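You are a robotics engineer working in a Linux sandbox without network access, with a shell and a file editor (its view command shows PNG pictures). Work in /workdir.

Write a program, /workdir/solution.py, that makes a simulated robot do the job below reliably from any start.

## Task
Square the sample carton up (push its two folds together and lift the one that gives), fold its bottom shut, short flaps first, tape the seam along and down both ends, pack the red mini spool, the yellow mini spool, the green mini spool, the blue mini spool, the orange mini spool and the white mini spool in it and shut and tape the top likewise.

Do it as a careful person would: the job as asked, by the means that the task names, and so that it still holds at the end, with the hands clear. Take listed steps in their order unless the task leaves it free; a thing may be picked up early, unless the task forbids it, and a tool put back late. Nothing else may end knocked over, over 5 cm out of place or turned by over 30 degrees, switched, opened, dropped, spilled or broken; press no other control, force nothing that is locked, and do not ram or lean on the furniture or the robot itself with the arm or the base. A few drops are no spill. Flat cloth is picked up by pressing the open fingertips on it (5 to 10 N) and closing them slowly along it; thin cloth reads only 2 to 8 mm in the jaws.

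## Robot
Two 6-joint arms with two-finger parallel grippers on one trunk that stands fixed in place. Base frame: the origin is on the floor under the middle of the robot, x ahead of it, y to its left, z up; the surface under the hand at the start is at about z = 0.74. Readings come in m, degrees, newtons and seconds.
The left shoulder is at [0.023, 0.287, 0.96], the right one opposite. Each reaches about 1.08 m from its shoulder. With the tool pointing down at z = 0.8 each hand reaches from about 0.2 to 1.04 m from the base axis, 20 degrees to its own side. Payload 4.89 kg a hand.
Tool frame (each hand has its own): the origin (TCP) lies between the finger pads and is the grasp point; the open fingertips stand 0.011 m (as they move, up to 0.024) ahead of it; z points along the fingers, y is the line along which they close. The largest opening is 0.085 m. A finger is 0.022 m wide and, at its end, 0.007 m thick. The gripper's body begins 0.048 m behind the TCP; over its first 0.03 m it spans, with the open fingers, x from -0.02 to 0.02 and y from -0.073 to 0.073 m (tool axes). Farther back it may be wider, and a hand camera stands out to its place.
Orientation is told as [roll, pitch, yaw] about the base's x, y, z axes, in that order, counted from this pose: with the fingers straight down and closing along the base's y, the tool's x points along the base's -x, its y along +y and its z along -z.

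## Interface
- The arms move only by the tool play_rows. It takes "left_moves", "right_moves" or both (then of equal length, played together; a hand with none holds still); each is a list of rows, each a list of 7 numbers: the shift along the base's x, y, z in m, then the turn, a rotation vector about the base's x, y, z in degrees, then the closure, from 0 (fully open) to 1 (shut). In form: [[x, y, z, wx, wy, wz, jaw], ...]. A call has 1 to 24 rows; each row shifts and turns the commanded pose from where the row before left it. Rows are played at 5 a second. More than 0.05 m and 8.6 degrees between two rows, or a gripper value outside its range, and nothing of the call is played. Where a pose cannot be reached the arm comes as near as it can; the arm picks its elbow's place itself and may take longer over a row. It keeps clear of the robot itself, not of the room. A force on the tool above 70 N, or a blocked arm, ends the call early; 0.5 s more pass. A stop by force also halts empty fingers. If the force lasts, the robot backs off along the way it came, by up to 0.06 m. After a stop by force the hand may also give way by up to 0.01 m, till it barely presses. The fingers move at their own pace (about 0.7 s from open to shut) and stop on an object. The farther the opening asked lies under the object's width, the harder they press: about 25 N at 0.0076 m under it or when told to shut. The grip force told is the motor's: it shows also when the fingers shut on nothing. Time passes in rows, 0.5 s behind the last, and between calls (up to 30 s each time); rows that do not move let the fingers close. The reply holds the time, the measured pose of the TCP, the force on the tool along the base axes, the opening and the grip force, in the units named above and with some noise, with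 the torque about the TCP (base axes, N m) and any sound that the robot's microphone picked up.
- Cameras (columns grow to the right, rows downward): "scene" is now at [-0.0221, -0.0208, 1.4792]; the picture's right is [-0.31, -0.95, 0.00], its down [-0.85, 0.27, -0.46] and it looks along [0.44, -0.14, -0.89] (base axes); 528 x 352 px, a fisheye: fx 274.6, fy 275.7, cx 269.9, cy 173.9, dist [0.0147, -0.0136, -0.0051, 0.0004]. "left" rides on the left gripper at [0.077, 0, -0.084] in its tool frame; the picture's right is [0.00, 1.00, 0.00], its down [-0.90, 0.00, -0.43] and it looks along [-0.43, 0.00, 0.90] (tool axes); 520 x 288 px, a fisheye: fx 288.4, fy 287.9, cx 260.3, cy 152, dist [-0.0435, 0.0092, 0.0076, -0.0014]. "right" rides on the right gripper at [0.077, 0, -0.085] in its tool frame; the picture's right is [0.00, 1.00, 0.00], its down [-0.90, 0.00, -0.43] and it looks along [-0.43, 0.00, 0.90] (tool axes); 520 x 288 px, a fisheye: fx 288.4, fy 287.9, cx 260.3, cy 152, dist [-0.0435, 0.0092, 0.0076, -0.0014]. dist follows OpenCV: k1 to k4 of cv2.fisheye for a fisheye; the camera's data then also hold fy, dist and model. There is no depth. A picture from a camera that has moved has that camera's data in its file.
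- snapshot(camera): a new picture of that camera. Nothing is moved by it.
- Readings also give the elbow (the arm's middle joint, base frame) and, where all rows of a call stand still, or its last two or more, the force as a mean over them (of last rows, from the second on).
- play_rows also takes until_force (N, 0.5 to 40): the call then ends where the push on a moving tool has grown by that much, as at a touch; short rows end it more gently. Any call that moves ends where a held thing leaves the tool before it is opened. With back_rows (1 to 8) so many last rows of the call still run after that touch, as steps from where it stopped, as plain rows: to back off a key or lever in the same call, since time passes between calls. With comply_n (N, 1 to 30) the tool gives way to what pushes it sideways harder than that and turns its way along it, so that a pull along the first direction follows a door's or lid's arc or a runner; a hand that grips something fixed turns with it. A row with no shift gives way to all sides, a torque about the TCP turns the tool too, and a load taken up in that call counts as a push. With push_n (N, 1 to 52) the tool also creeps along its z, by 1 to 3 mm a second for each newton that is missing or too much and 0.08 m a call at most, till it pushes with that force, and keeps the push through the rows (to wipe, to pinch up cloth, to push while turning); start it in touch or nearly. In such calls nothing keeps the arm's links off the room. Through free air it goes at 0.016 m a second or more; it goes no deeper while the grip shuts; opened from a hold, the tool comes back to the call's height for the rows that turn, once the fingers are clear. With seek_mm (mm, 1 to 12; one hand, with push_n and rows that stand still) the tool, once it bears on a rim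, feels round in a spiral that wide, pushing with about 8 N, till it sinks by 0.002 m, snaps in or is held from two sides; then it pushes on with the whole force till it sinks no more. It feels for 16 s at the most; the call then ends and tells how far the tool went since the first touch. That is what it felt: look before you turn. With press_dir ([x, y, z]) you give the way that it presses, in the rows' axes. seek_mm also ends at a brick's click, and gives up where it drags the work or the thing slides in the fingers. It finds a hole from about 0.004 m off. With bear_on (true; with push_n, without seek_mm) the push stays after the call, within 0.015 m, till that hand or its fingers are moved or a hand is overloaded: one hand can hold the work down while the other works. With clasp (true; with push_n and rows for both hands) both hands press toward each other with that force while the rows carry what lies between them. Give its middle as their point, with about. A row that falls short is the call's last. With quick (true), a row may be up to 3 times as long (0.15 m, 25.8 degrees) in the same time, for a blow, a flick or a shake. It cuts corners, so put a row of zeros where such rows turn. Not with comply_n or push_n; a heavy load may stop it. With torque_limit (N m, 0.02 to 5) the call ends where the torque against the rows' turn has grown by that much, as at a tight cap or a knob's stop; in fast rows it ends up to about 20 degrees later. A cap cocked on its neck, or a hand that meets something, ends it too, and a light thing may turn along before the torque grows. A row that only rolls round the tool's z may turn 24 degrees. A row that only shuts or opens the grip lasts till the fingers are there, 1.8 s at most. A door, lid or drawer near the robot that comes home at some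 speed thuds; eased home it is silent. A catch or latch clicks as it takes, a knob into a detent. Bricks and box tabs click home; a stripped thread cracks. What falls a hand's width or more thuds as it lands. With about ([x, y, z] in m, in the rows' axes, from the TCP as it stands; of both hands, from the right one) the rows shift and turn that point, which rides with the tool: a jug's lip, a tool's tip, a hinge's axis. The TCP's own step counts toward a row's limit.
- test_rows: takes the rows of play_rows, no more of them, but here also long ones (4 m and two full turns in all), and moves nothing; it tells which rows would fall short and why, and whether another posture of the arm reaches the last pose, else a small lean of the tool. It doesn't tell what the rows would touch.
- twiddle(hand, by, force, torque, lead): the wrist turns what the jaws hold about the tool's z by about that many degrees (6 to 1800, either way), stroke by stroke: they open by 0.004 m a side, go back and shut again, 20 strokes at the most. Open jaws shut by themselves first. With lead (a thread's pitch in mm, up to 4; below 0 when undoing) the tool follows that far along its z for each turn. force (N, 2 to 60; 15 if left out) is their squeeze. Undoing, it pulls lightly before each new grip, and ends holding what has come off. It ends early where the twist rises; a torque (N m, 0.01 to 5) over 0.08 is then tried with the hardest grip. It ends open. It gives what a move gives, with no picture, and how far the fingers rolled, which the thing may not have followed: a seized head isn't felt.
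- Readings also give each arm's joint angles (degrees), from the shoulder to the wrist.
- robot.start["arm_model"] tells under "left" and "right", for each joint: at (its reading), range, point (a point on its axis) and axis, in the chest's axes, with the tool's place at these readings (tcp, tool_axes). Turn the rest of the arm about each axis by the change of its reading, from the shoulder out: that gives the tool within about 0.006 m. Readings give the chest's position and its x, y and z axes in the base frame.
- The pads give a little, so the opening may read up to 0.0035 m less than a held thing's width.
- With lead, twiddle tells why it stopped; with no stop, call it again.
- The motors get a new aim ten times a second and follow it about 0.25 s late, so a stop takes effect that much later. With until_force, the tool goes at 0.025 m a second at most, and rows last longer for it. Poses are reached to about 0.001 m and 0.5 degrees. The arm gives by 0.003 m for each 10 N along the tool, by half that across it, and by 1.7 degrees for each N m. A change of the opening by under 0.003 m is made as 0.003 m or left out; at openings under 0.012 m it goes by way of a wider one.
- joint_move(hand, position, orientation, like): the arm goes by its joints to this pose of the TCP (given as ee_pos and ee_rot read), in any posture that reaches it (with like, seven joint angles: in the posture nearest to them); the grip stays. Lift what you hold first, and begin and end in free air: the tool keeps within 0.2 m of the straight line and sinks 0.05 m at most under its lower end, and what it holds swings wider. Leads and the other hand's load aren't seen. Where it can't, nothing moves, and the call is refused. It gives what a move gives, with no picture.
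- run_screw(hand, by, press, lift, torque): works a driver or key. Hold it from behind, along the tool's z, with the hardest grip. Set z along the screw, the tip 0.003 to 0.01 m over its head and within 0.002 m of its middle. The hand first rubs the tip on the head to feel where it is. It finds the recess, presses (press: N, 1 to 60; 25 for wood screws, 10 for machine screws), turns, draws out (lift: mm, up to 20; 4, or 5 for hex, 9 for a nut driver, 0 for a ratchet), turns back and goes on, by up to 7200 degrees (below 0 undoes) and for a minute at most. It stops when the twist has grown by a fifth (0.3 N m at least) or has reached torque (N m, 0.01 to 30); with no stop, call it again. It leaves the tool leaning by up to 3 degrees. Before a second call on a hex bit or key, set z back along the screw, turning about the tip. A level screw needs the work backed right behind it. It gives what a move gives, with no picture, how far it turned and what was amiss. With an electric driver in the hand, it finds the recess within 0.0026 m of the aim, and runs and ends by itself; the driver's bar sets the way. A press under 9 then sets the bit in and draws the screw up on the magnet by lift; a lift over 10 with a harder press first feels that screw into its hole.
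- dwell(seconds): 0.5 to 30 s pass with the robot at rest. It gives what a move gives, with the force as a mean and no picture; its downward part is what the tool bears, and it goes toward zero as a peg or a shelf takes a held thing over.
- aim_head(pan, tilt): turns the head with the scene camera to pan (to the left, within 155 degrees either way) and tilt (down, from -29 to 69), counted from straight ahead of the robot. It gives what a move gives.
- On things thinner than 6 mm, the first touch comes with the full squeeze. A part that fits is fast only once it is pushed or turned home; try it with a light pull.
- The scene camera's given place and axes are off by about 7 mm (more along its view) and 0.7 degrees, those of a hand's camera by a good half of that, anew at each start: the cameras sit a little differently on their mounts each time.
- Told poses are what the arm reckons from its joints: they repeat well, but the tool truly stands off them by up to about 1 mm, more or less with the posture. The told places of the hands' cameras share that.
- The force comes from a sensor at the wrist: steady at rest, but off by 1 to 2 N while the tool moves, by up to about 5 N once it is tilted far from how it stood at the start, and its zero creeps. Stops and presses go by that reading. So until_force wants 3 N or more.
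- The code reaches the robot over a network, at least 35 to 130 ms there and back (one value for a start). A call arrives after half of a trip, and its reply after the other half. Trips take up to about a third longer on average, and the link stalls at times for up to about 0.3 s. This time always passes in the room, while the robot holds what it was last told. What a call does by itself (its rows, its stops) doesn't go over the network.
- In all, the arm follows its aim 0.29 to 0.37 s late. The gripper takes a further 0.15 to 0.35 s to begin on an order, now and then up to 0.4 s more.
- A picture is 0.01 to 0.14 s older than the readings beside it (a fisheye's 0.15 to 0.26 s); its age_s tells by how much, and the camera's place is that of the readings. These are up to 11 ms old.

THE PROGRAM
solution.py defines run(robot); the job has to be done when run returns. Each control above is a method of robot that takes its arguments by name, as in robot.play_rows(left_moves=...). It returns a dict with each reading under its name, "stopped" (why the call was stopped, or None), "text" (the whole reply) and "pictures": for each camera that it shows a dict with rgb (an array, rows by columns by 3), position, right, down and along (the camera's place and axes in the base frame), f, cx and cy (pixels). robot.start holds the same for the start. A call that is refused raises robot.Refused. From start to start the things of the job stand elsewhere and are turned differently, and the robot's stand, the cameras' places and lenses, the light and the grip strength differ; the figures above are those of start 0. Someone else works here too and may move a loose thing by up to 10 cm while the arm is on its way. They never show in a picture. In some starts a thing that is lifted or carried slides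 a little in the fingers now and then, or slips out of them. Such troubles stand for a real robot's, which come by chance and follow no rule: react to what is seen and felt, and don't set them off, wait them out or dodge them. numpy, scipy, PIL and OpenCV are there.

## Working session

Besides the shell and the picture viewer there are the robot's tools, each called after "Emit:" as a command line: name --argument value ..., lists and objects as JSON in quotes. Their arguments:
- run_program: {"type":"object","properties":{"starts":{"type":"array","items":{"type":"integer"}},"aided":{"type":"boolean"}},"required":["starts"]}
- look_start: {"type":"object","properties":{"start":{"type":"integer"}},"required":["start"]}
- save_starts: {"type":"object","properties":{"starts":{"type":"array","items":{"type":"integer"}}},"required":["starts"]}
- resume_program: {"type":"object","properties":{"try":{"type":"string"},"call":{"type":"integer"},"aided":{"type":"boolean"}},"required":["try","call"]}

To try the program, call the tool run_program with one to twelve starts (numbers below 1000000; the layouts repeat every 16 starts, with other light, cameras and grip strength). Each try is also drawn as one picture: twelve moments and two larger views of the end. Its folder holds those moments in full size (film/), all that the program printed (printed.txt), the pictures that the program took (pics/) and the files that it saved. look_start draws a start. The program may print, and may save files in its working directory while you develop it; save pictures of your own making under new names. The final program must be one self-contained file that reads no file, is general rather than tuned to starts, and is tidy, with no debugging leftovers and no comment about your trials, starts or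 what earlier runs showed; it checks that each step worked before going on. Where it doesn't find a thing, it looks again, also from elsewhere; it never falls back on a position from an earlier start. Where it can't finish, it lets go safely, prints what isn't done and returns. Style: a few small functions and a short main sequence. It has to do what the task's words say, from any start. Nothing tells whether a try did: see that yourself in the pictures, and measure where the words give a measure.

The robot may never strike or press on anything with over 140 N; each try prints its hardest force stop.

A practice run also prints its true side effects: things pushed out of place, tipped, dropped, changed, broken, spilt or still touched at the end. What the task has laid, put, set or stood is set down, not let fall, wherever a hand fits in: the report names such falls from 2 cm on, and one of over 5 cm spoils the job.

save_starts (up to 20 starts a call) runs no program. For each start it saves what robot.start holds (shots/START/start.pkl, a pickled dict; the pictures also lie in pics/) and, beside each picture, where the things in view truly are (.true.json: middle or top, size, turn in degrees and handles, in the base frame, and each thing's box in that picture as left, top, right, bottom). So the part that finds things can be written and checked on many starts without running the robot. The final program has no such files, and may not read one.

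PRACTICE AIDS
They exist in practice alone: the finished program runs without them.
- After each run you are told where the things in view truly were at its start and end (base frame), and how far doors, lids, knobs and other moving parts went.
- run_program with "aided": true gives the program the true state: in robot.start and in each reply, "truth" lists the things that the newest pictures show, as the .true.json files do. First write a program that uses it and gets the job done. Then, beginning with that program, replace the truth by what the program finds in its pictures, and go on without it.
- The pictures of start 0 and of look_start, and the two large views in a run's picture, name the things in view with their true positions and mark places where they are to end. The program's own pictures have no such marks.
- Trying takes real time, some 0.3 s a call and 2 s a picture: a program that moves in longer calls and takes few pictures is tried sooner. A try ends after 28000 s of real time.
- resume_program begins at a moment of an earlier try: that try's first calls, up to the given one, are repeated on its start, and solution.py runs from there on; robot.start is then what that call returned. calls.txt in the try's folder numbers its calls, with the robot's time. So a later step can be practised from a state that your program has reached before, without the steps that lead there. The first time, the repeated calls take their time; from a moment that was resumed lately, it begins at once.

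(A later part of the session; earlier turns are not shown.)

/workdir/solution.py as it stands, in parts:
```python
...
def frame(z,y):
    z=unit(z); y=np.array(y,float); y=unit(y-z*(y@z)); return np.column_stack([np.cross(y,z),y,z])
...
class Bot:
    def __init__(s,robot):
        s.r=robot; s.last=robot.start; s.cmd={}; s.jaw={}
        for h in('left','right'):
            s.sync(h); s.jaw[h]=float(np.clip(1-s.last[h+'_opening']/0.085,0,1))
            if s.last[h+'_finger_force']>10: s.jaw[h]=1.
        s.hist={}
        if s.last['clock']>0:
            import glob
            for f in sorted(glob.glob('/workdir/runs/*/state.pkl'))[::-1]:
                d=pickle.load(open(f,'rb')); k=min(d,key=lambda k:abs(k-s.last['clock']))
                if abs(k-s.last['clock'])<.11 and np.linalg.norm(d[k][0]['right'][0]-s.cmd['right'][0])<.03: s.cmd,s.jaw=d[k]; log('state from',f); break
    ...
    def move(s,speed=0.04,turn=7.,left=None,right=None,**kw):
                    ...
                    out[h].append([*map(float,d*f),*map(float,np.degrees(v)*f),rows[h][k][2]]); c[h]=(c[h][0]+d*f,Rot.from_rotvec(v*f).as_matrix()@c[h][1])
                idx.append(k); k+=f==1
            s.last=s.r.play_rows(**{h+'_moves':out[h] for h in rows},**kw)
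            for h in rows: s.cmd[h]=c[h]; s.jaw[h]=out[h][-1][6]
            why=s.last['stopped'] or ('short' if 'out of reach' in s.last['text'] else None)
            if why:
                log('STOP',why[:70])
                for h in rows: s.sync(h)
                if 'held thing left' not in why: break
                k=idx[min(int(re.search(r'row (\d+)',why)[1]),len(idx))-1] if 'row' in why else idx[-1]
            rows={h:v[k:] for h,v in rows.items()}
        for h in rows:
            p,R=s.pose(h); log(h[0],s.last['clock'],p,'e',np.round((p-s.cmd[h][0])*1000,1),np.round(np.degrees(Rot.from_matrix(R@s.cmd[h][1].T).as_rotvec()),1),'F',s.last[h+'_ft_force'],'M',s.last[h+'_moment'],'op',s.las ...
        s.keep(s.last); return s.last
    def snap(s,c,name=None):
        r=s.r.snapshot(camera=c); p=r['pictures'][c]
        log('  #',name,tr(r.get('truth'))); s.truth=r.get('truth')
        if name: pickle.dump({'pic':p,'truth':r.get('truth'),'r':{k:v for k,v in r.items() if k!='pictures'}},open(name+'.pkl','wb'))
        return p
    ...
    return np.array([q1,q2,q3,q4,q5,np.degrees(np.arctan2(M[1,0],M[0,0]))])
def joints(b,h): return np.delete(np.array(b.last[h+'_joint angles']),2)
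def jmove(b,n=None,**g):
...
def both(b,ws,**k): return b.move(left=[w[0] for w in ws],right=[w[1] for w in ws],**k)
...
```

```bash
cd /workdir
mkdir -p src; cat > src/10_base.py <<'E'
"""Squares a flat carton, folds and tapes its bottom, packs six spools and tapes the top."""
import re
from collections import namedtuple

import cv2
import numpy as np
from scipy.optimize import least_squares
from scipy.spatial.transform import Rotation

X, Y, Z = np.eye(3)
HANDS = ("left", "right")
DOWN = np.diag([-1.0, 1.0, -1.0])     # tool axes with the fingers straight down
OPEN = 0.085
TABLE = 0.74
CRUISE = 1.08                         # height at which the hands clear everything on the table

# The carton: inside half length and half width, flap length, card thickness, and the heights
# of the long and the short flaps' creases over the middle of the walls.
LENGTH, WIDTH, FLAP, CARD = 0.12, 0.085, 0.085, 0.0036
LONG_CREASE, SHORT_CREASE = 0.051, 0.047
LID = LONG_CREASE + CARD              # a shut end, from the middle of the walls
RIM = LONG_CREASE + FLAP              # an open end
HEADING = 55.0                        # with the seam turned so, the arms don't cross when taping

SPOOL_RADIUS, SPOOL_HEIGHT = 0.027, 0.038
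COLOURS = ("red", "yellow", "green", "blue", "orange", "white")


class Trouble(Exception):
    """A step did not work."""


# ---------------------------------------------------------------- geometry

def vec(*parts):
    return np.array(parts, float)


def unit(v):
    return v / np.linalg.norm(v, axis=-1, keepdims=True)


def turn(axis, degrees):
    return Rotation.from_rotvec(np.radians(degrees) * axis).as_matrix()


def turn_between(start, end):
    """Rotation vector, in degrees, that takes one orientation to another."""
    return np.degrees(Rotation.from_matrix(end @ start.T).as_rotvec())


class Pose(namedtuple("Pose", "p R opening", defaults=(None,))):
    """A place and axes: those of a thing, or of a tool together with its jaws' opening."""

    def at(self, point):
        """Points given in this frame, in the base frame."""
        return self.p + np.asarray(point, float) @ self.R.T

    def local(self, point):
        return (np.asarray(point, float) - self.p) @ self.R

    def carry(self, pose):
        """A pose given in this frame, in the base frame."""
        return Pose(self.at(pose.p), self.R @ pose.R, pose.opening)

    def shift(self, by):
        return self._replace(p=self.p + by)

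    def height(self, z):
        return self.shift(Z * (z - self.p[2]))

    def jaws(self, opening):
        return self._replace(opening=opening)

    @property
    def heading(self):
        return np.degrees(np.arctan2(self.R[1, 0], self.R[0, 0]))


def level(place, z, heading):
    return Pose(vec(place[0], place[1], z), turn(Z, heading))


def tip_reach(opening):
    """How far the fingertips stand ahead of the TCP."""
    return np.interp(opening, [0, 0.03, 0.045, 0.06, 0.075, OPEN],
                     [0.0235, 0.023, 0.0213, 0.0187, 0.0143, 0.0105])


def tip_at(point, R, opening, x=0.0, y=0.0):
    """The tool pose that puts the spot (x, y) of the fingertips' plane at a point."""
    return Pose(point - R @ vec(x, y, tip_reach(opening)), R, opening)


def tip_on(point, normal, R, opening, finger=0):
    """The tool pose that rests both fingertips, or finger +1 or -1, on a face."""
    slope = np.abs(normal @ R)
    half = 0.00325 if finger else opening / 2 + 0.0065
    return tip_at(point + normal * (0.011 * slope[0] + half * slope[1]), R, opening,
                  y=finger * (opening / 2 + 0.00325))


# ---------------------------------------------------------------- the arms

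MIRROR = {"left": np.diag([1.0, -1.0, 1.0]), "right": np.eye(3)}
SHOULDER = vec(0.06, -0.42, 0.96)     # of the right arm; the left one is its mirror image
UPPER_ARM, FOREARM, WRIST_OFFSET, WRIST, HAND = 0.425, 0.392, 0.134, 0.1, 0.242
JOINT_RANGE = vec([-165, -90, 18, -60, 12, -170], [165, 107, 159, 267, 165, 170])


def joints_for(hand, pose):
    """Joint angles that reach a pose with the elbow up, or None."""
    mirror = MIRROR[hand]
    R = mirror @ pose.R @ mirror
    wrist = mirror @ pose.p - R[:, 2] * HAND - SHOULDER
    radius = np.hypot(*wrist[:2])
    if radius <= WRIST_OFFSET:
        return None
    q1 = np.degrees(np.arctan2(wrist[1], wrist[0]) - np.arcsin(WRIST_OFFSET / radius))
    along = R[:, 2] @ turn(Z, q1)
    q5 = np.degrees(np.arccos(np.clip(along[1], -1, 1)))
    pitch = np.degrees(np.arctan2(-along[0], -along[2]))
    out, _, up = wrist @ turn(Z, q1) - turn(Y, pitch)[:, 0] * WRIST
    bend = (out ** 2 + up ** 2 - UPPER_ARM ** 2 - FOREARM ** 2) / (2 * UPPER_ARM * FOREARM)
    if abs(bend) > 1:
        return None
    q3 = np.degrees(np.arccos(bend))
    q2 = np.degrees(np.arctan2(out, up)
                    - np.arctan2(FOREARM * np.sqrt(1 - bend ** 2), UPPER_ARM + FOREARM * bend))
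    q = vec(q1, q2, q3, (q2 + q3 - pitch + 76) % 360 - 76, q5, 0)
    roll = tool_axes("right", q).T @ R
    q[5] = np.degrees(np.arctan2(roll[1, 0], roll[0, 0]))
    return q


def tool_axes(hand, q):
    R = turn(Z, q[0]) @ turn(Y, q[1] + q[2] - q[3]) @ turn(X, 90 - q[4]) @ DOWN @ turn(Z, q[5])
    return MIRROR[hand] @ R @ MIRROR[hand]


def reaches(hand, *poses):
    """Whether the arm reaches these poses with some room left in every joint."""
    return all(q is not None and np.all(q > JOINT_RANGE[0]) and np.all(q < JOINT_RANGE[1])
               for q in (joints_for(hand, pose) for pose in poses))


def blend(start, end, part):
    R = Rotation.from_rotvec(np.radians(turn_between(start.R, end.R)) * part).as_matrix()
    return Pose(start.p + (end.p - start.p) * part, R @ start.R, end.opening)


def rows_needed(start, end, step, spin):
    return max(1, int(np.ceil(max(np.linalg.norm(end.p - start.p) / step,
                                  np.linalg.norm(turn_between(start.R, end.R)) / spin))))


def subdivide(start, stations, step, spin):
    """Fills in rows between stations; each is a dict with a pose for either hand."""
    rows = []
    for end in stations:
        count = max(rows_needed(start[h], end[h], step, spin) for h in HANDS)
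        rows += [{h: blend(start[h], end[h], (k + 1) / count) for h in HANDS} for k in range(count)]
        start = end
    return rows


class Arms:
    """Moves both hands through absolute poses and keeps the latest readings."""

    def __init__(self, robot):
        self.robot = robot
        self.reply = robot.start
        self.told = {h: self.measured(h) for h in HANDS}    # the robot's own commanded poses
        self.goal = dict(self.told)                         # where the hands are meant to be
        self.sounds = ""

    def measured(self, hand):
        R = Rotation.from_euler("xyz", self.reply[hand + "_ee_rot"], degrees=True).as_matrix()
        return Pose(vec(*self.reply[hand + "_ee_pos"]), R @ DOWN, self.reply[hand + "_opening"])

    def force(self, hand):
        return vec(*self.reply[hand + "_ft_force"])

    def picture(self, camera):
        return self.robot.snapshot(camera=camera)["pictures"][camera]

    def go(self, left=None, right=None, step=0.04, spin=8.0):
        """Moves along a pose or a list of poses for each hand; a hand with none holds its own."""
        paths = {h: [path] if isinstance(path, Pose) else path
                 for h, path in zip(HANDS, (left, right)) if path is not None}
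        stations = [{**self.goal, **dict(zip(paths, poses))} for poses in zip(*paths.values())]
        rows = subdivide(self.goal, stations, step, spin)
        while rows:
            rows = subdivide(self.told, rows[:1], 0.049, 8.5) + rows[1:]
            rows = rows[self.play(rows[:24]):]
        self.goal = stations[-1]

    def play(self, rows):
        """Plays one call and returns how many of its rows are done."""
        moves = {h + "_moves": [[*(b[h].p - a[h].p).tolist(), *turn_between(a[h].R, b[h].R).tolist(),
                                 float(np.clip(1 - b[h].opening / OPEN, 0, 1))]
                                for a, b in zip([self.told] + rows, rows)] for h in HANDS}
        self.reply = self.robot.play_rows(**moves)
        self.sounds += " ".join(re.findall(r"heard:(.*)", self.reply["text"]))
        why = self.reply["stopped"] or "".join(re.findall(r".*out of reach.*", self.reply["text"]))
        if not why:
            self.told = rows[-1]
            return len(rows)
        row = re.search(r"row (\d+)", why)
        done = min(int(row[1]), len(rows)) - 1 if row else len(rows) - 1
        self.told = {h: self.measured(h).jaws(rows[done][h].opening) for h in HANDS}
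        if "held thing left" in why:      # also told when two fingers just stop touching the card
            return done
        self.goal = dict(self.told)
        raise Trouble(why)

    def shift(self, hand, by, step=0.04):
        self.go(**{hand: self.goal[hand].shift(by)}, step=step)

    def grip(self, hand, opening):
        """Moves the jaws and returns the opening that they reach."""
        self.go(**{hand: self.goal[hand].jaws(opening)})
        return self.measured(hand).opening

    def rebase(self, hand):
        """Counts further moves from where a hand in free air truly is."""
        pose = self.measured(hand).jaws(self.goal[hand].opening)
        self.told, self.goal = {**self.told, hand: pose}, {**self.goal, hand: pose}

    def travel(self, over=CRUISE, **ends):
        """Goes up, across and down to poses in free air, turning the way that the joints allow."""
        legs = {}
        for hand, end in ends.items():
            self.rebase(hand)
            start = self.goal[hand]
            first = np.delete(vec(*self.reply[hand + "_joint angles"]), 2)
            last = joints_for(hand, end)
            if last is None:
                raise Trouble(f"the {hand} hand cannot reach {end.p.round(2)}")
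            legs[hand] = (start.height(max(over, start.p[2])), end.height(max(over, end.p[2])),
                          first, last)
        count = 1 + int(max(max(np.abs(last - first).max() / 7, np.linalg.norm(b.p - a.p) / 0.04)
                            for a, b, first, last in legs.values()))
        self.go(**{hand: [a] + [Pose(a.p + (b.p - a.p) * t, tool_axes(hand, first + (last - first) * t),
                                     b.opening) for t in np.arange(1, count) / count] + [b, ends[hand]]
                   for hand, (a, b, first, last) in legs.items()}, spin=8.4)

    def park(self, *hands):
        self.travel(**{h: Pose(MIRROR[h] @ vec(0.5, -0.45, CRUISE), DOWN, OPEN) for h in hands})

    def press(self, hand, direction, newtons, limit, unloaded=None):
        """Advances in small steps until the hand pushes so hard; returns how far it went."""
        unloaded = self.force(hand) if unloaded is None else unloaded
        gone = 0.0
        while (unloaded - self.force(hand)) @ direction < newtons:
            if gone >= limit:
                raise Trouble(f"the {hand} hand found nothing to press on")
            self.shift(hand, direction * 0.003)
            gone += 0.003
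        return gone

E
cat > src/30_steps.py <<'E'

# ---------------------------------------------------------------- squaring and turning the carton

def side_hand(side, tilt, lean):
    """Axes of a hand at the +y (side 1) or -y side: camera outward, tilted out, leant toward -x."""
    return turn(Y, -lean) @ turn(X, -side * tilt) @ turn(Z, -side * 90) @ DOWN


def squeeze_folds(arms, flat, stations, step):
    """Leads both folds round the crease that stays on the table.

    A station gives the left and the right fold's angle over the table, how far each hand is
    told to go into its fold, and the two hands' tilts."""
    crease = vec(0, -LENGTH, 0.0035)
    left, right = [], []
    for left_angle, right_angle, bite, left_tilt, right_tilt in stations:
        a = crease + turn(X, left_angle) @ Y * 2 * LENGTH
        b = crease - turn(X, -right_angle) @ Y * 2 * WIDTH
        inward = unit(b - a) * bite
        left.append(flat.carry(tip_at(a + inward, side_hand(1, left_tilt, 30), 0, -0.011, -0.0065)))
        right.append(flat.carry(tip_at(b - inward, side_hand(-1, right_tilt, 0), 0.06, -0.011)))
    if step is None:
        arms.travel(left=left[0].shift(Z * 0.06), right=right[0].shift(Z * 0.06), over=0.95)
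        for hand in HANDS:
            arms.rebase(hand)
    arms.go(left, right, step=step or 0.02, spin=5)


def open_tube(arms, flat):
    """Pushes the folds together, lifts the right one and bends on past square, for it springs back."""
    squeeze_folds(arms, flat, [(0, 2, -0.012, 6, 10)], None)
    squeeze_folds(arms, flat, [(0, 2, 0, 6, 10), (0, 1.4, 0.018, 6, 10)], 0.003)
    squeeze_folds(arms, flat, [(0, 6, 0.018, 6, 10)], 0.002)
    squeeze_folds(arms, flat, [(0, angle, bite, 6, 10) for angle, bite in
                               ((12, 0.009), (16, 0.006), (22, 0.004), (30, 0.002))], 0.005)
    rise = [(0, b, 0.002, 6, 10 + (b - 30) * 0.6) for b in range(35, 61, 5)]
    over = [(a, 60 + a / 3, 0.002, min(6 + 2 * a, 40), 28 + a / 4) for a in range(3, 55, 3)]
    squeeze_folds(arms, flat, rise + over + over[-1:] * 15, 0.012)
    back = [(a, b, 0.002, min(6 + 4 * a, 40), 42) for a, b in
            ((45, 81), (36, 84), (24, 86), (15, 85), (8, 82), (4, 78))]
    squeeze_folds(arms, flat, back + [(4, 70, -0.01, 22, 42)], 0.015)


def quarter_turn(arms, start, end, half_gap, depth, below):
    """Clasps the carton between both hands and tips it away from the robot by a right angle.

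    start and end are frames at its middle with y from hand to hand; depth and below are its
    extents from there along +x and -z at the start."""
    def hands(frame, lean, gap):
        return [frame.carry(tip_at(side * gap * Y, side_hand(side, 45, lean), OPEN, -0.011))
                for side in (1, -1)]

    tight, loose = half_gap - 0.0025, half_gap + 0.025
    left, right = hands(start, 45, loose)
    arms.travel(left=left, right=right, over=start.p[2] + 0.17)
    unloaded = arms.force("left") - arms.force("right")
    arms.go(*hands(start, 45, tight), step=0.005)
    if (arms.force("left") - arms.force("right") - unloaded) @ start.R[:, 1] < 5:
        raise Trouble("the hands did not get hold of the carton")
    path = []
    for angle in range(0, 91, 5):
        lift = TABLE + 0.02 + vec(depth, 0, below) @ turn(Y, angle)[:, 2]
        path.append(hands(blend(start, end, angle / 90).height(lift), 45 - angle, tight))
    arms.go(*zip(*path), step=0.012)
    arms.go(*zip(hands(end, -45, tight), hands(end, -45, loose)), step=0.005)


def slide_by_flap(arms, box, target):
    """Slides the open carton to another place and heading by one of its upright long flaps."""
    grasp = Pose(vec(-WIDTH - CARD / 2, 0, RIM - 0.008), turn(Z, -90) @ DOWN, 0.05)
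    arms.travel(right=box.carry(grasp), over=box.p[2] + RIM + 0.05)
    if not 0.002 < arms.grip("right", 0) < 0.007:
        raise Trouble("the hand missed the flap")
    arms.go(right=[blend(box, target, t).carry(grasp.jaws(0)) for t in np.linspace(0, 1, 13)[1:]],
            step=0.015, spin=5)
    arms.grip("right", 0.04)
    arms.shift("right", Z * 0.06)


# ---------------------------------------------------------------- folding the flaps

def on_flap(crease, out, angle, radius, R, opening, finger=0, clear=0.0):
    """Fingertips on the outside of a flap that is folded in from upright by an angle."""
    swing = turn(np.cross(out, Z), angle)
    normal = swing @ out
    return tip_on(crease + swing @ Z * radius + normal * (CARD + clear), normal, R, opening, finger)


FOLDING = {"left": side_hand(1, 40, 0), "right": turn(Y, -15) @ turn(Z, 180) @ DOWN}


def fold_short_flaps(arms, box):
    """Folds both short flaps against each other; the open right hand ends up holding both."""
    def left(angle, clear=0.0):
        radius = np.interp(angle, [0, 45, 90], [0.073, 0.066, 0.045])
        return box.carry(on_flap(vec(0, LENGTH, SHORT_CREASE), Y, angle, radius,
                                 FOLDING["left"], 0, clear=clear))

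    def right(angle, clear=0.0):
        radius = np.interp(angle, [0, 45, 90], [0.073, 0.07, 0.074])
        return box.carry(on_flap(vec(0, -LENGTH, SHORT_CREASE), -Y, angle, radius,
                                 FOLDING["right"], OPEN, 1, clear))

    arms.travel(left=left(0, 0.025), right=right(0, 0.025), over=box.p[2] + RIM + 0.05)
    late = range(54, 95, 10)
    angles = [(a, a) for a in range(0, 46, 9)] + [(a, 45) for a in late] + [(94, a) for a in late]
    arms.go([left(a) for a, _ in angles], [right(a) for _, a in angles], step=0.012)


def fold_long_flaps(arms, box):
    """Folds the long flaps over the held short ones; the open left hand ends up holding both.

    A push on one flap would shove the light carton away, so the left hand pinches its flap and
    turns it about the crease, which also anchors the carton while the right hand folds the other."""
    def pinch(angle, opening=0.0, back=0.0):
        swing = turn(Y, -angle)
        place = vec(WIDTH, LENGTH - 0.01 + back, LONG_CREASE) + swing @ vec(CARD / 2, 0, 0.068)
        return box.carry(Pose(place, side_hand(1, 62, angle), opening))

    def left(angle, clear=0.0):
        radius = np.interp(angle, [20, 90], [0.065, 0.039])
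        return box.carry(on_flap(vec(WIDTH, 0.07, LONG_CREASE), X, angle, radius,
                                 FOLDING["left"], OPEN, 1, clear))

    def right(angle, clear=0.0):
        crease = vec(-WIDTH, np.interp(angle, [40, 90], [0, -0.04]), LONG_CREASE)
        radius = np.interp(angle, [0, 50, 90], [0.074, 0.06, 0.055])
        return box.carry(on_flap(crease, -X, angle, radius, FOLDING["right"], OPEN, clear=clear))

    along = box.R[:, 1]
    away = arms.goal["left"].shift(along * 0.06 + Z * 0.03).jaws(0.04)
    arms.go(left=[away, pinch(0, 0.04, 0.05), pinch(0, 0.04)])
    if not 0.002 < arms.grip("left", 0) < 0.007:
        raise Trouble("the hand missed the long flap")
    arms.go(left=[pinch(a) for a in range(5, 61, 5)], step=0.008)
    arms.go(right=[arms.goal["right"].shift(Z * 0.12), right(0, 0.02).shift(Z * 0.045), right(0, 0.02)])
    arms.go(right=[right(a) for a in range(0, 91, 10)] + [right(90, -0.007)], step=0.01)
    arms.go(left=[pinch(a) for a in range(55, 29, -5)])
    arms.grip("left", 0.02)
    arms.go(left=[pinch(30, 0.02, 0.05), left(15, 0.01).shift(along * 0.085), left(15, 0.01)], step=0.02)
    unloaded = arms.force("left")
    arms.go(left=[left(a) for a in range(20, 91, 10)] + [left(90, -0.014)], step=0.012)
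    arms.shift("right", Z * 0.1)
    arms.press("left", -Z, 22, 0.012, unloaded)


# ---------------------------------------------------------------- taping

# In the gun's frame: the origin in its handle, x toward the roller, z up as it lies.
ROLLER, ROLLER_RADIUS = vec(0.235, -0.032, 0), 0.012
GUN_GRASP = Pose(vec(0.046, 0, 0), turn(Y, -48) @ turn(Z, 180) @ DOWN, 0.0)
TAIL = 0.058                          # how far the tape runs down each end


def take_gun(arms, gun):
    grasp = gun.carry(GUN_GRASP).jaws(0.05)
    arms.travel(right=grasp.shift(Z * 0.06), over=0.9)
    arms.rebase("right")
    arms.go(right=grasp, step=0.015)
    if not 0.017 < arms.grip("right", 0) < 0.027:
        raise Trouble("the hand missed the gun's handle")
    arms.shift("right", Z * 0.1, step=0.015)


def return_gun(arms, gun, grasp):
    arms.travel(right=gun.carry(grasp).shift(Z * 0.05), over=1.0)
    arms.go(right=gun.carry(grasp), step=0.006)
    arms.grip("right", 0.05)
    arms.shift("right", Z * 0.1)


def tape_seam(arms, box, grasp):
    """Rolls one strip up the far end, along the seam and down the near end, and cuts it."""
    def roller(along, up, slope):
        """The tool pose with the roller's axis there and the handle at this slope."""
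        R = turn(X, slope) @ np.column_stack([-Y, Z, -X])
        return box.carry(Pose(vec(0, along, up) - R @ ROLLER, R).carry(grasp))

    along = box.R[:, 1]
    end, top = LENGTH + CARD + ROLLER_RADIUS, LID + ROLLER_RADIUS
    arms.sounds = ""
    arms.travel(right=roller(-end - 0.04, LID - TAIL, 100), over=1.05)
    arms.rebase("right")
    arms.go(right=roller(-end - 0.007, LID - TAIL, 100), step=0.01)
    wall = -end - 0.007 + arms.press("right", along, 3.5, 0.03) + 0.003
    arms.go(right=[roller(wall, LID, 100), roller(wall + 0.004, top - 0.006, 97),
                   roller(wall + 0.015, top - 0.006, 92)], step=0.004)
    arms.go(right=roller(-0.07, top - 0.006, 82), step=0.006)
    if "rip" not in arms.sounds:
        raise Trouble("the tape did not take")
    aside = box.carry(tip_on(vec(0.06, 0.01, LID), Z, turn(Z, -65) @ side_hand(1, 45, 0), 0.04))
    arms.go(left=[arms.goal["left"].shift(Z * 0.035), aside.shift(Z * 0.02)])
    unloaded = arms.force("left")
    arms.go(left=aside.shift(Z * -0.008), step=0.006)
    arms.press("left", -Z, 22, 0.02, unloaded)
    arms.go(right=[roller(0.03, top - 0.006, 68), roller(end - 0.02, top - 0.007, 45)], step=0.008)
    arms.go(right=[roller(end - 0.009, top - 0.008, 40), roller(end - 0.007, LID - 0.003, 32),
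                   roller(end - 0.007, LID - TAIL, 32)], step=0.004, spin=2)
    for slope in range(40, 71, 6):
        arms.go(right=roller(end - 0.003, LID - TAIL - 0.002, slope), spin=3)
        if "snap" in arms.sounds:
            break
    else:
        raise Trouble("the tape was not cut")
    arms.go(right=[arms.goal["right"].shift(along * 0.025), arms.goal["right"].shift(along * 0.025 + Z * 0.11)])
    arms.shift("left", Z * 0.06)

E
cat > dev/stub.py <<'E'

# ======== dev only
import pickle, glob
np.set_printoptions(precision=4, suppress=True, linewidth=200)
_log = open('log.txt', 'w')
def log(*a): print(*a, file=_log, flush=True)
def _short(n): return ''.join(w[0] if w not in('back','bottom') else {'back':'K','bottom':'b'}[w] for w in n.replace('sample carton ','').split())
def tr(t):
    o=[]
    for x in sorted(t or [],key=lambda x:x['name'][::-1]):
        if 'now' in x:
            if _short(x['name']) not in('Kw','rw') and abs(x['now'])>1.5: o.append(f"{_short(x['name'])}={x['now']:.0f}")
        elif x['name'] in('sample carton','red tape gun'): o.append(f"{x['name'][-3:]}{x['centre']} y{x['yaw']:.0f} t{x['tilt']}")
    return ' '.join(o)
_go, _pic = Arms.go, Arms.picture
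HIST = {}; JOB = {}; COUNT = [0]
def go(s, left=None, right=None, **k):
    import sys
    n = len(s.sounds); f = sys._getframe(1); via = ''
    while f.f_code.co_name in ('shift', 'grip', 'travel', 'press', 'park'): via = f.f_code.co_name; f = f.f_back
    try: _go(s, left, right, **k)
    finally:
        o = f"{s.reply['clock']:.1f} {f.f_code.co_name[:9]}.{via[:2]}"
        for h, p in zip(HANDS, (left, right)):
            if p is not None: m = s.measured(h); o += f" {h[0]}{np.round(m.p*1000).astype(int)} e{np.round((m.p-s.goal[h].p)*1000).astype(int)} F{np.round(s.force(h)).astype(int)} o{m.opening*1000:.0f}"
        log(re.sub(r'\[ +', '[', re.sub(' +', ' ', o)), s.sounds[n:])
        HIST[s.reply['clock']] = ({h: tuple(v) for h, v in s.told.items()}, {h: tuple(v) for h, v in s.goal.items()}); pickle.dump(HIST, open('hist.pkl', 'wb'))
def picture(s, camera, name=None):
    import sys
    r = s.robot.snapshot(camera=camera); p = r['pictures'][camera]; s.truth = r.get('truth'); COUNT[0] += 1
    name = name or f"p{COUNT[0]:03d}_{sys._getframe(1).f_code.co_name}"
    log('  #', name, tr(s.truth)); pickle.dump({'pic': p, 'truth': s.truth, 'camera': camera, 'reply': {k: v for k, v in s.reply.items() if k != 'pictures'}}, open(name + '.pkl', 'wb')); return p
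Arms.go, Arms.picture = go, picture
def resumed(robot):
    a = Arms(robot)
    if a.reply['clock'] > 0:
        for f in sorted(glob.glob('/workdir/runs/*/hist.pkl'))[::-1]:
            d = pickle.load(open(f, 'rb')); k = min(d, key=lambda k: abs(k - a.reply['clock']))
            if abs(k - a.reply['clock']) < .11 and np.linalg.norm(d[k][0]['right'][0] - a.told['right'].p) < .03:
                a.told, a.goal = [{h: Pose(*v) for h, v in x.items()} for x in d[k]]; log('state from', f); break
    return a
def thing(a, n): return next((x for x in a.truth or [] if x['name'] == n), None)
E
cat > dev/build <<'E'
#!/bin/bash
cd /workdir; if [ -z "$1" ]; then cat src/*.py > solution.py; else cat src/*.py dev/stub.py dev/$1.py > solution.py; fi; python3 -m py_compile solution.py
E
chmod +x dev/build
cat > dev/lg <<'E'
#!/bin/bash
cat $(ls -d /workdir/runs/${3:-}*|tail -1)/log.txt | cut -c1-${2:-190} | tail -n +${1:-1}
E
cat > dev/t1.py <<'E'
def run(robot):
    a = resumed(robot); robot.aim_head(pan=-14, tilt=45)
    flat = level((.725,-.215), TABLE, 0)
    global squeeze_folds
    sq = squeeze_folds
    def squeeze_folds(*x): sq(*x); a.picture('scene')
    open_tube(a, flat)
    work = (.68,-.225)
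    quarter_turn(a, level((.725,-.23), TABLE+WIDTH+CARD, 0), level(work, TABLE+RIM, 0), LENGTH+CARD, RIM, WIDTH+CARD); a.picture('scene')
    a.park('left')
    box = level(work, TABLE+RIM, HEADING)
    slide_by_flap(a, level(work, TABLE+RIM, 0), box); a.picture('scene')
    fold_short_flaps(a, box); a.picture('scene')
    fold_long_flaps(a, box); a.picture('scene')
    gun = level((.738,-.638), .769, 5); gun = gun._replace(p=gun.at((-.0935,-.0175,0)))
    a.travel(right=gun.carry(GUN_GRASP).jaws(.05).height(.95))
    take_gun(a, gun); a.picture('right')
    try: tape_seam(a, box, GUN_GRASP)
    except Trouble as e: log(e)
    a.picture('scene')
E
dev/build t1
```

```text
(no output)
```

Emit:
run_program --starts '[8]' --aided true

```text
start 8: the program crashed; ended at 44 s after 17 calls; force stops 1, the hardest at 104 N; side effects: sample carton back is still touched; picture: runs/028_start8/film.png
truly, at the start (base frame, m): sample carton middle [0.725, -0.215, 0.742], turned -90.0 degrees; mini spool middle [0.602, 0.102, 0.759], turned 5.0 degrees; sample carton inside top [0.68, -0.215, 0.828], turned -90.0 degrees; mini spool middle [0.677, 0.169, 0.759], turned 82.0 degrees; mini spool middle [0.834, 0.042, 0.759], turned -109.0 degrees; mini spool middle [0.819, 0.137, 0.759], turned 52.0 degrees; mini spool middle [0.919, -0.021, 0.759], turned -143.0 degrees; mini spool middle [0.903, 0.124, 0.759], turned -7.0 degrees; sample carton left bottom flap middle [0.635, -0.18, 0.749], turned to 0.0 degrees (shut 90.0, open 0.0); sample carton front bottom flap middle [0.631, -0.215, 0.742], turned to 0.0 degrees (shut 90.0, open 0.0); sample carton left wall middle [0.725, -0.18, 0.749], turned to 2.0 degrees (shut 90.0, open 0.0); sample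 carton back bottom flap middle [0.631, -0.385, 0.752], turned to 0.0 degrees (shut 90.0, open 0.0); sample carton back wall middle [0.725, -0.385, 0.752], turned to 178.0 degrees (shut 90.0, open 0.0); sample carton left top flap middle [0.815, -0.18, 0.749], turned to 0.0 degrees (shut 90.0, open 0.0); sample carton front top flap middle [0.819, -0.215, 0.742], turned to 0.0 degrees (shut 90.0, open 0.0); sample carton back top flap middle [0.819, -0.385, 0.752], turned to 0.0 degrees (shut 90.0, open 0.0)
truly, at the end (base frame, m): sample carton middle [0.743, -0.275, 0.742], turned -94.0 degrees; mini spool middle [0.602, 0.102, 0.759], turned 5.0 degrees; sample carton inside top [0.698, -0.271, 0.829], turned -94.0 degrees; mini spool middle [0.677, 0.169, 0.759], turned 82.0 degrees; mini spool middle [0.834, 0.042, 0.759], turned -109.0 degrees; mini spool middle [0.819, 0.137, 0.759], turned 52.0 degrees; mini spool middle [0.919, -0.021, 0.759], turned -143.0 degrees; mini spool middle [0.903, 0.124, 0.759], turned -7.0 degrees; sample carton back wall middle [0.74, -0.303, 0.914], turned to 99.8 degrees (shut 90.0, open 0.0); sample carton right wall middle [0.732, -0.41, 0.828], turned to 80.2 degrees (shut 90.0, open 0.0); sample carton back bottom flap middle [0.646, -0.296, 0.912], turned to 0.9 degrees (shut 90.0, open 0.0); sample carton back top flap middle [0.833, -0.31, 0.914], turned to 0.1 degrees (shut 90.0, open 0.0); sample carton left wall middle [0.751, -0.167, 0.828], turned to 80.2 degrees (shut 90.0, open 0.0); sample carton right bottom flap middle [0.642, -0.403, 0.827], turned to 0.7 degrees (shut 90.0, open 0.0); sample carton left bottom flap middle [0.661, -0.16, 0.827], turned to -0.0 degrees (shut 90.0, open 0.0); sample carton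 right top flap middle [0.822, -0.417, 0.828], turned to -0.0 degrees (shut 90.0, open 0.0)
truly, parts that move: sample carton left bottom flap turns from 90 (shut) to 0 (open) degrees: 0 at the start, 0 to 0 on the way, -0 at the end; sample carton front bottom flap turns from 90 (shut) to 0 (open) degrees: 0 at the start, 0 to 0 on the way, 0 at the end; sample carton left wall turns from 90 (shut) to 0 (open) degrees: 2 at the start, 2 to 134.7 on the way, 80.2 at the end; sample carton back bottom flap turns from 90 (shut) to 0 (open) degrees: 0 at the start, 0 to 0.9 on the way, 0.9 at the end; sample carton back wall turns from 90 (shut) to 0 (open) degrees: 178 at the start, 45.3 to 178 on the way, 99.8 at the end; sample carton left top flap turns from 90 (shut) to 0 (open) degrees: 0 at the start, 0 to 0 on the way, -0 at the end; sample carton front top flap turns from 90 (shut) to 0 (open) degrees: 0 at the start, 0 to 0 on the way, 0 at the end; sample carton back top flap turns from 90 (shut) to 0 (open) degrees: 0 at the start, 0 to 0.1 on the way, 0.1 at the end
Traceback (most recent call last):
  File "solution.py", line 519, in run
    quarter_turn(a, level((.725,-.23), TABLE+WIDTH+CARD, 0), level(work, TABLE+RIM, 0), LENGTH+CARD, RIM, WIDTH+CARD); a.picture('scene')
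    ~~~~~~~~~~~~^^^^^^^^^^^^^^^^^^^^^^^^^^^^^^^^^^^^^^^^^^^^^^^^^^^^^^^^^^^^^^^^^^^^^^^^^^^^^^^^^^^^^^^^^^^^^^^^^^^^^
  File "solution.py", line 316, in quarter_turn
    arms.travel(left=left, right=right, over=start.p[2] + 0.17)
    ~~~~~~~~~~~^^^^^^^^^^^^^^^^^^^^^^^^^^^^^^^^^^^^^^^^^^^^^^^^
  File "solution.py", line 244, in travel
    self.go(**{hand: [a] + [Pose(a.p + (b.p - a.p) * t, tool_axes(hand, first + (last - first) * t),
    ~~~~~~~^^^^^^^^^^^^^^^^^^^^^^^^^^^^^^^^^^^^^^^^^^^^^^^^^^^^^^^^^^^^^^^^^^^^^^^^^^^^^^^^^^^^^^^^^
  File "solution.py", line 489, in go
    try: _go(s, left, right, **k)
         ~~~^^^^^^^^^^^^^^^^^^^^^
  File "solution.py", line 195, in go
    rows = rows[self.play(rows[:24]):]
                ~~~~~~~~~^^^^^^^^^^^
  File "solution.py", line 215, in play
    raise Trouble(why)
<run_path>.Trouble: stopped in row 20 (right hand): the force on the tool passed its limit at 104 N (the readings are from after the stop); the commanded pose is now the measured one
```

```bash
cd /workdir; dev/lg
```

```text
6.3 squeeze_f.tr l[719 -70 826] e[0 0 1] F[0 -2 -2] o0 r[725 -532 827] e[0 -1 1] F[1 -1 0] o60 
8.0 squeeze_f. l[720 -70 766] e[0 0 0] F[0 -1 -2] o0 r[725 -531 766] e[0 0 0] F[1 -1 0] o60 
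  # p001_squeeze_folds lw=2 ton[0.725, -0.215, 0.742] y-90 t0 gun[0.738, -0.638, 0.769] y5 t0
11.3 squeeze_f. l[723 -84 766] e[3 16 0] F[-1 42 2] o0 r[725 -518 767] e[0 -16 3] F[0 -46 1] o60 
  # p002_squeeze_folds lw=2 ton[0.727, -0.215, 0.742] y-90 t0 gun[0.738, -0.638, 0.769] y5 t0
13.7 squeeze_f. l[723 -83 766] e[3 16 -1] F[-1 43 2] o0 r[725 -516 782] e[0 -16 5] F[1 -42 3] o61 
  # p003_squeeze_folds lw=7 ton[0.727, -0.215, 0.742] y-90 t0 gun[0.738, -0.638, 0.769] y5 t0
17.8 squeeze_f. l[720 -82 766] e[0 2 -1] F[0 5 -2] o0 r[725 -496 846] e[0 -2 1] F[1 -7 1] o60 
  # p004_squeeze_folds lw=30 ton[0.725, -0.215, 0.742] y-90 t0 gun[0.738, -0.638, 0.769] y5 t0
32.8 squeeze_f. l[725 -172 949] e[0 0 -1] F[-1 -1 -4] o0 r[724 -389 918] e[0 0 1] F[1 -5 3] o61 
  # p005_squeeze_folds lw=135 ton[0.724, -0.267, 0.839] y-90 t55
38.2 squeeze_f. l[722 -68 773] e[0 0 -1] F[-1 -2 -3] o0 r[724 -422 914] e[-1 1 0] F[1 -3 0] o60 
  # p006_squeeze_folds lw=91 ton[0.725, -0.28, 0.742] y-90 t0
43.5 quarter_t.tr l[726 -66 928] e[0 0 0] F[-1 -2 -4] o85 r[726 -401 949] e[0 0 0] F[2 -5 4] o84 
```

```bash
cd /workdir && ls -la . src dev
```

```text
.:
total 72
drwxr-xr-x  9 agent agent  4096 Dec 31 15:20 .
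drwxr-xr-x 22 root  root   4096 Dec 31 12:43 ..
drwxr-xr-x  2 agent agent  4096 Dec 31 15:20 __pycache__
drwxr-xr-x  2 agent agent  4096 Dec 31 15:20 dev
drwxr-xr-x  2 agent agent  4096 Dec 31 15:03 pics
drwxr-xr-x 29 agent agent  4096 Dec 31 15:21 runs
drwxr-xr-x 18 agent agent  4096 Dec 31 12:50 shots
-rw-r--r--  1 agent agent 24822 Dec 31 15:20 solution.py
drwxr-xr-x  2 agent agent  4096 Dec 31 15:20 src
drwxr-xr-x  3 agent agent  4096 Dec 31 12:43 start0

dev:
total 92
drwxr-xr-x 2 agent agent 4096 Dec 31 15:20 .
drwxr-xr-x 9 agent agent 4096 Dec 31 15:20 ..
-rw-r--r-- 1 agent agent 6379 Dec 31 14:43 base.py
-rwxr-xr-x 1 agent agent  167 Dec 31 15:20 build
-rw-r--r-- 1 agent agent  828 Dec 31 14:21 crop.py
-rw-r--r-- 1 agent agent  723 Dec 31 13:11 e1.py
-rw-r--r-- 1 agent agent  455 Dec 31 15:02 e10.py
-rw-r--r-- 1 agent agent 1295 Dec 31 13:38 e2.py
-rw-r--r-- 1 agent agent  698 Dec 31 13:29 e3.py
-rw-r--r-- 1 agent agent  890 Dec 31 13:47 e4.py
-rw-r--r-- 1 agent agent 1279 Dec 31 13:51 e5.py
-rw-r--r-- 1 agent agent  962 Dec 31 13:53 e5b.py
-rw-r--r-- 1 agent agent  554 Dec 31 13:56 e6.py
-rw-r--r-- 1 agent agent 1099 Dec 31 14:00 e7.py
-rw-r--r-- 1 agent agent 2059 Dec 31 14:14 e8.py
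-rw-r--r-- 1 agent agent  924 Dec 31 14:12 e9.py
-rw-r--r-- 1 agent agent 3448 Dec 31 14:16 kin.py
-rw-r--r-- 1 agent agent 2666 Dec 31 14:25 layouts.pkl
-rwxr-xr-x 1 agent agent  102 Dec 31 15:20 lg
-rw-r--r-- 1 agent agent  926 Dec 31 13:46 show.py
-rw-r--r-- 1 agent agent 2609 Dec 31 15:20 stub.py
-rw-r--r-- 1 agent agent  916 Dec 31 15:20 t1.py

src:
total 32
drwxr-xr-x 2 agent agent  4096 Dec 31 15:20 .
drwxr-xr-x 9 agent agent  4096 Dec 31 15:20 ..
-rw-r--r-- 1 agent agent 10910 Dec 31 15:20 10_base.py
-rw-r--r-- 1 agent agent 10387 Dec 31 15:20 30_steps.py
```

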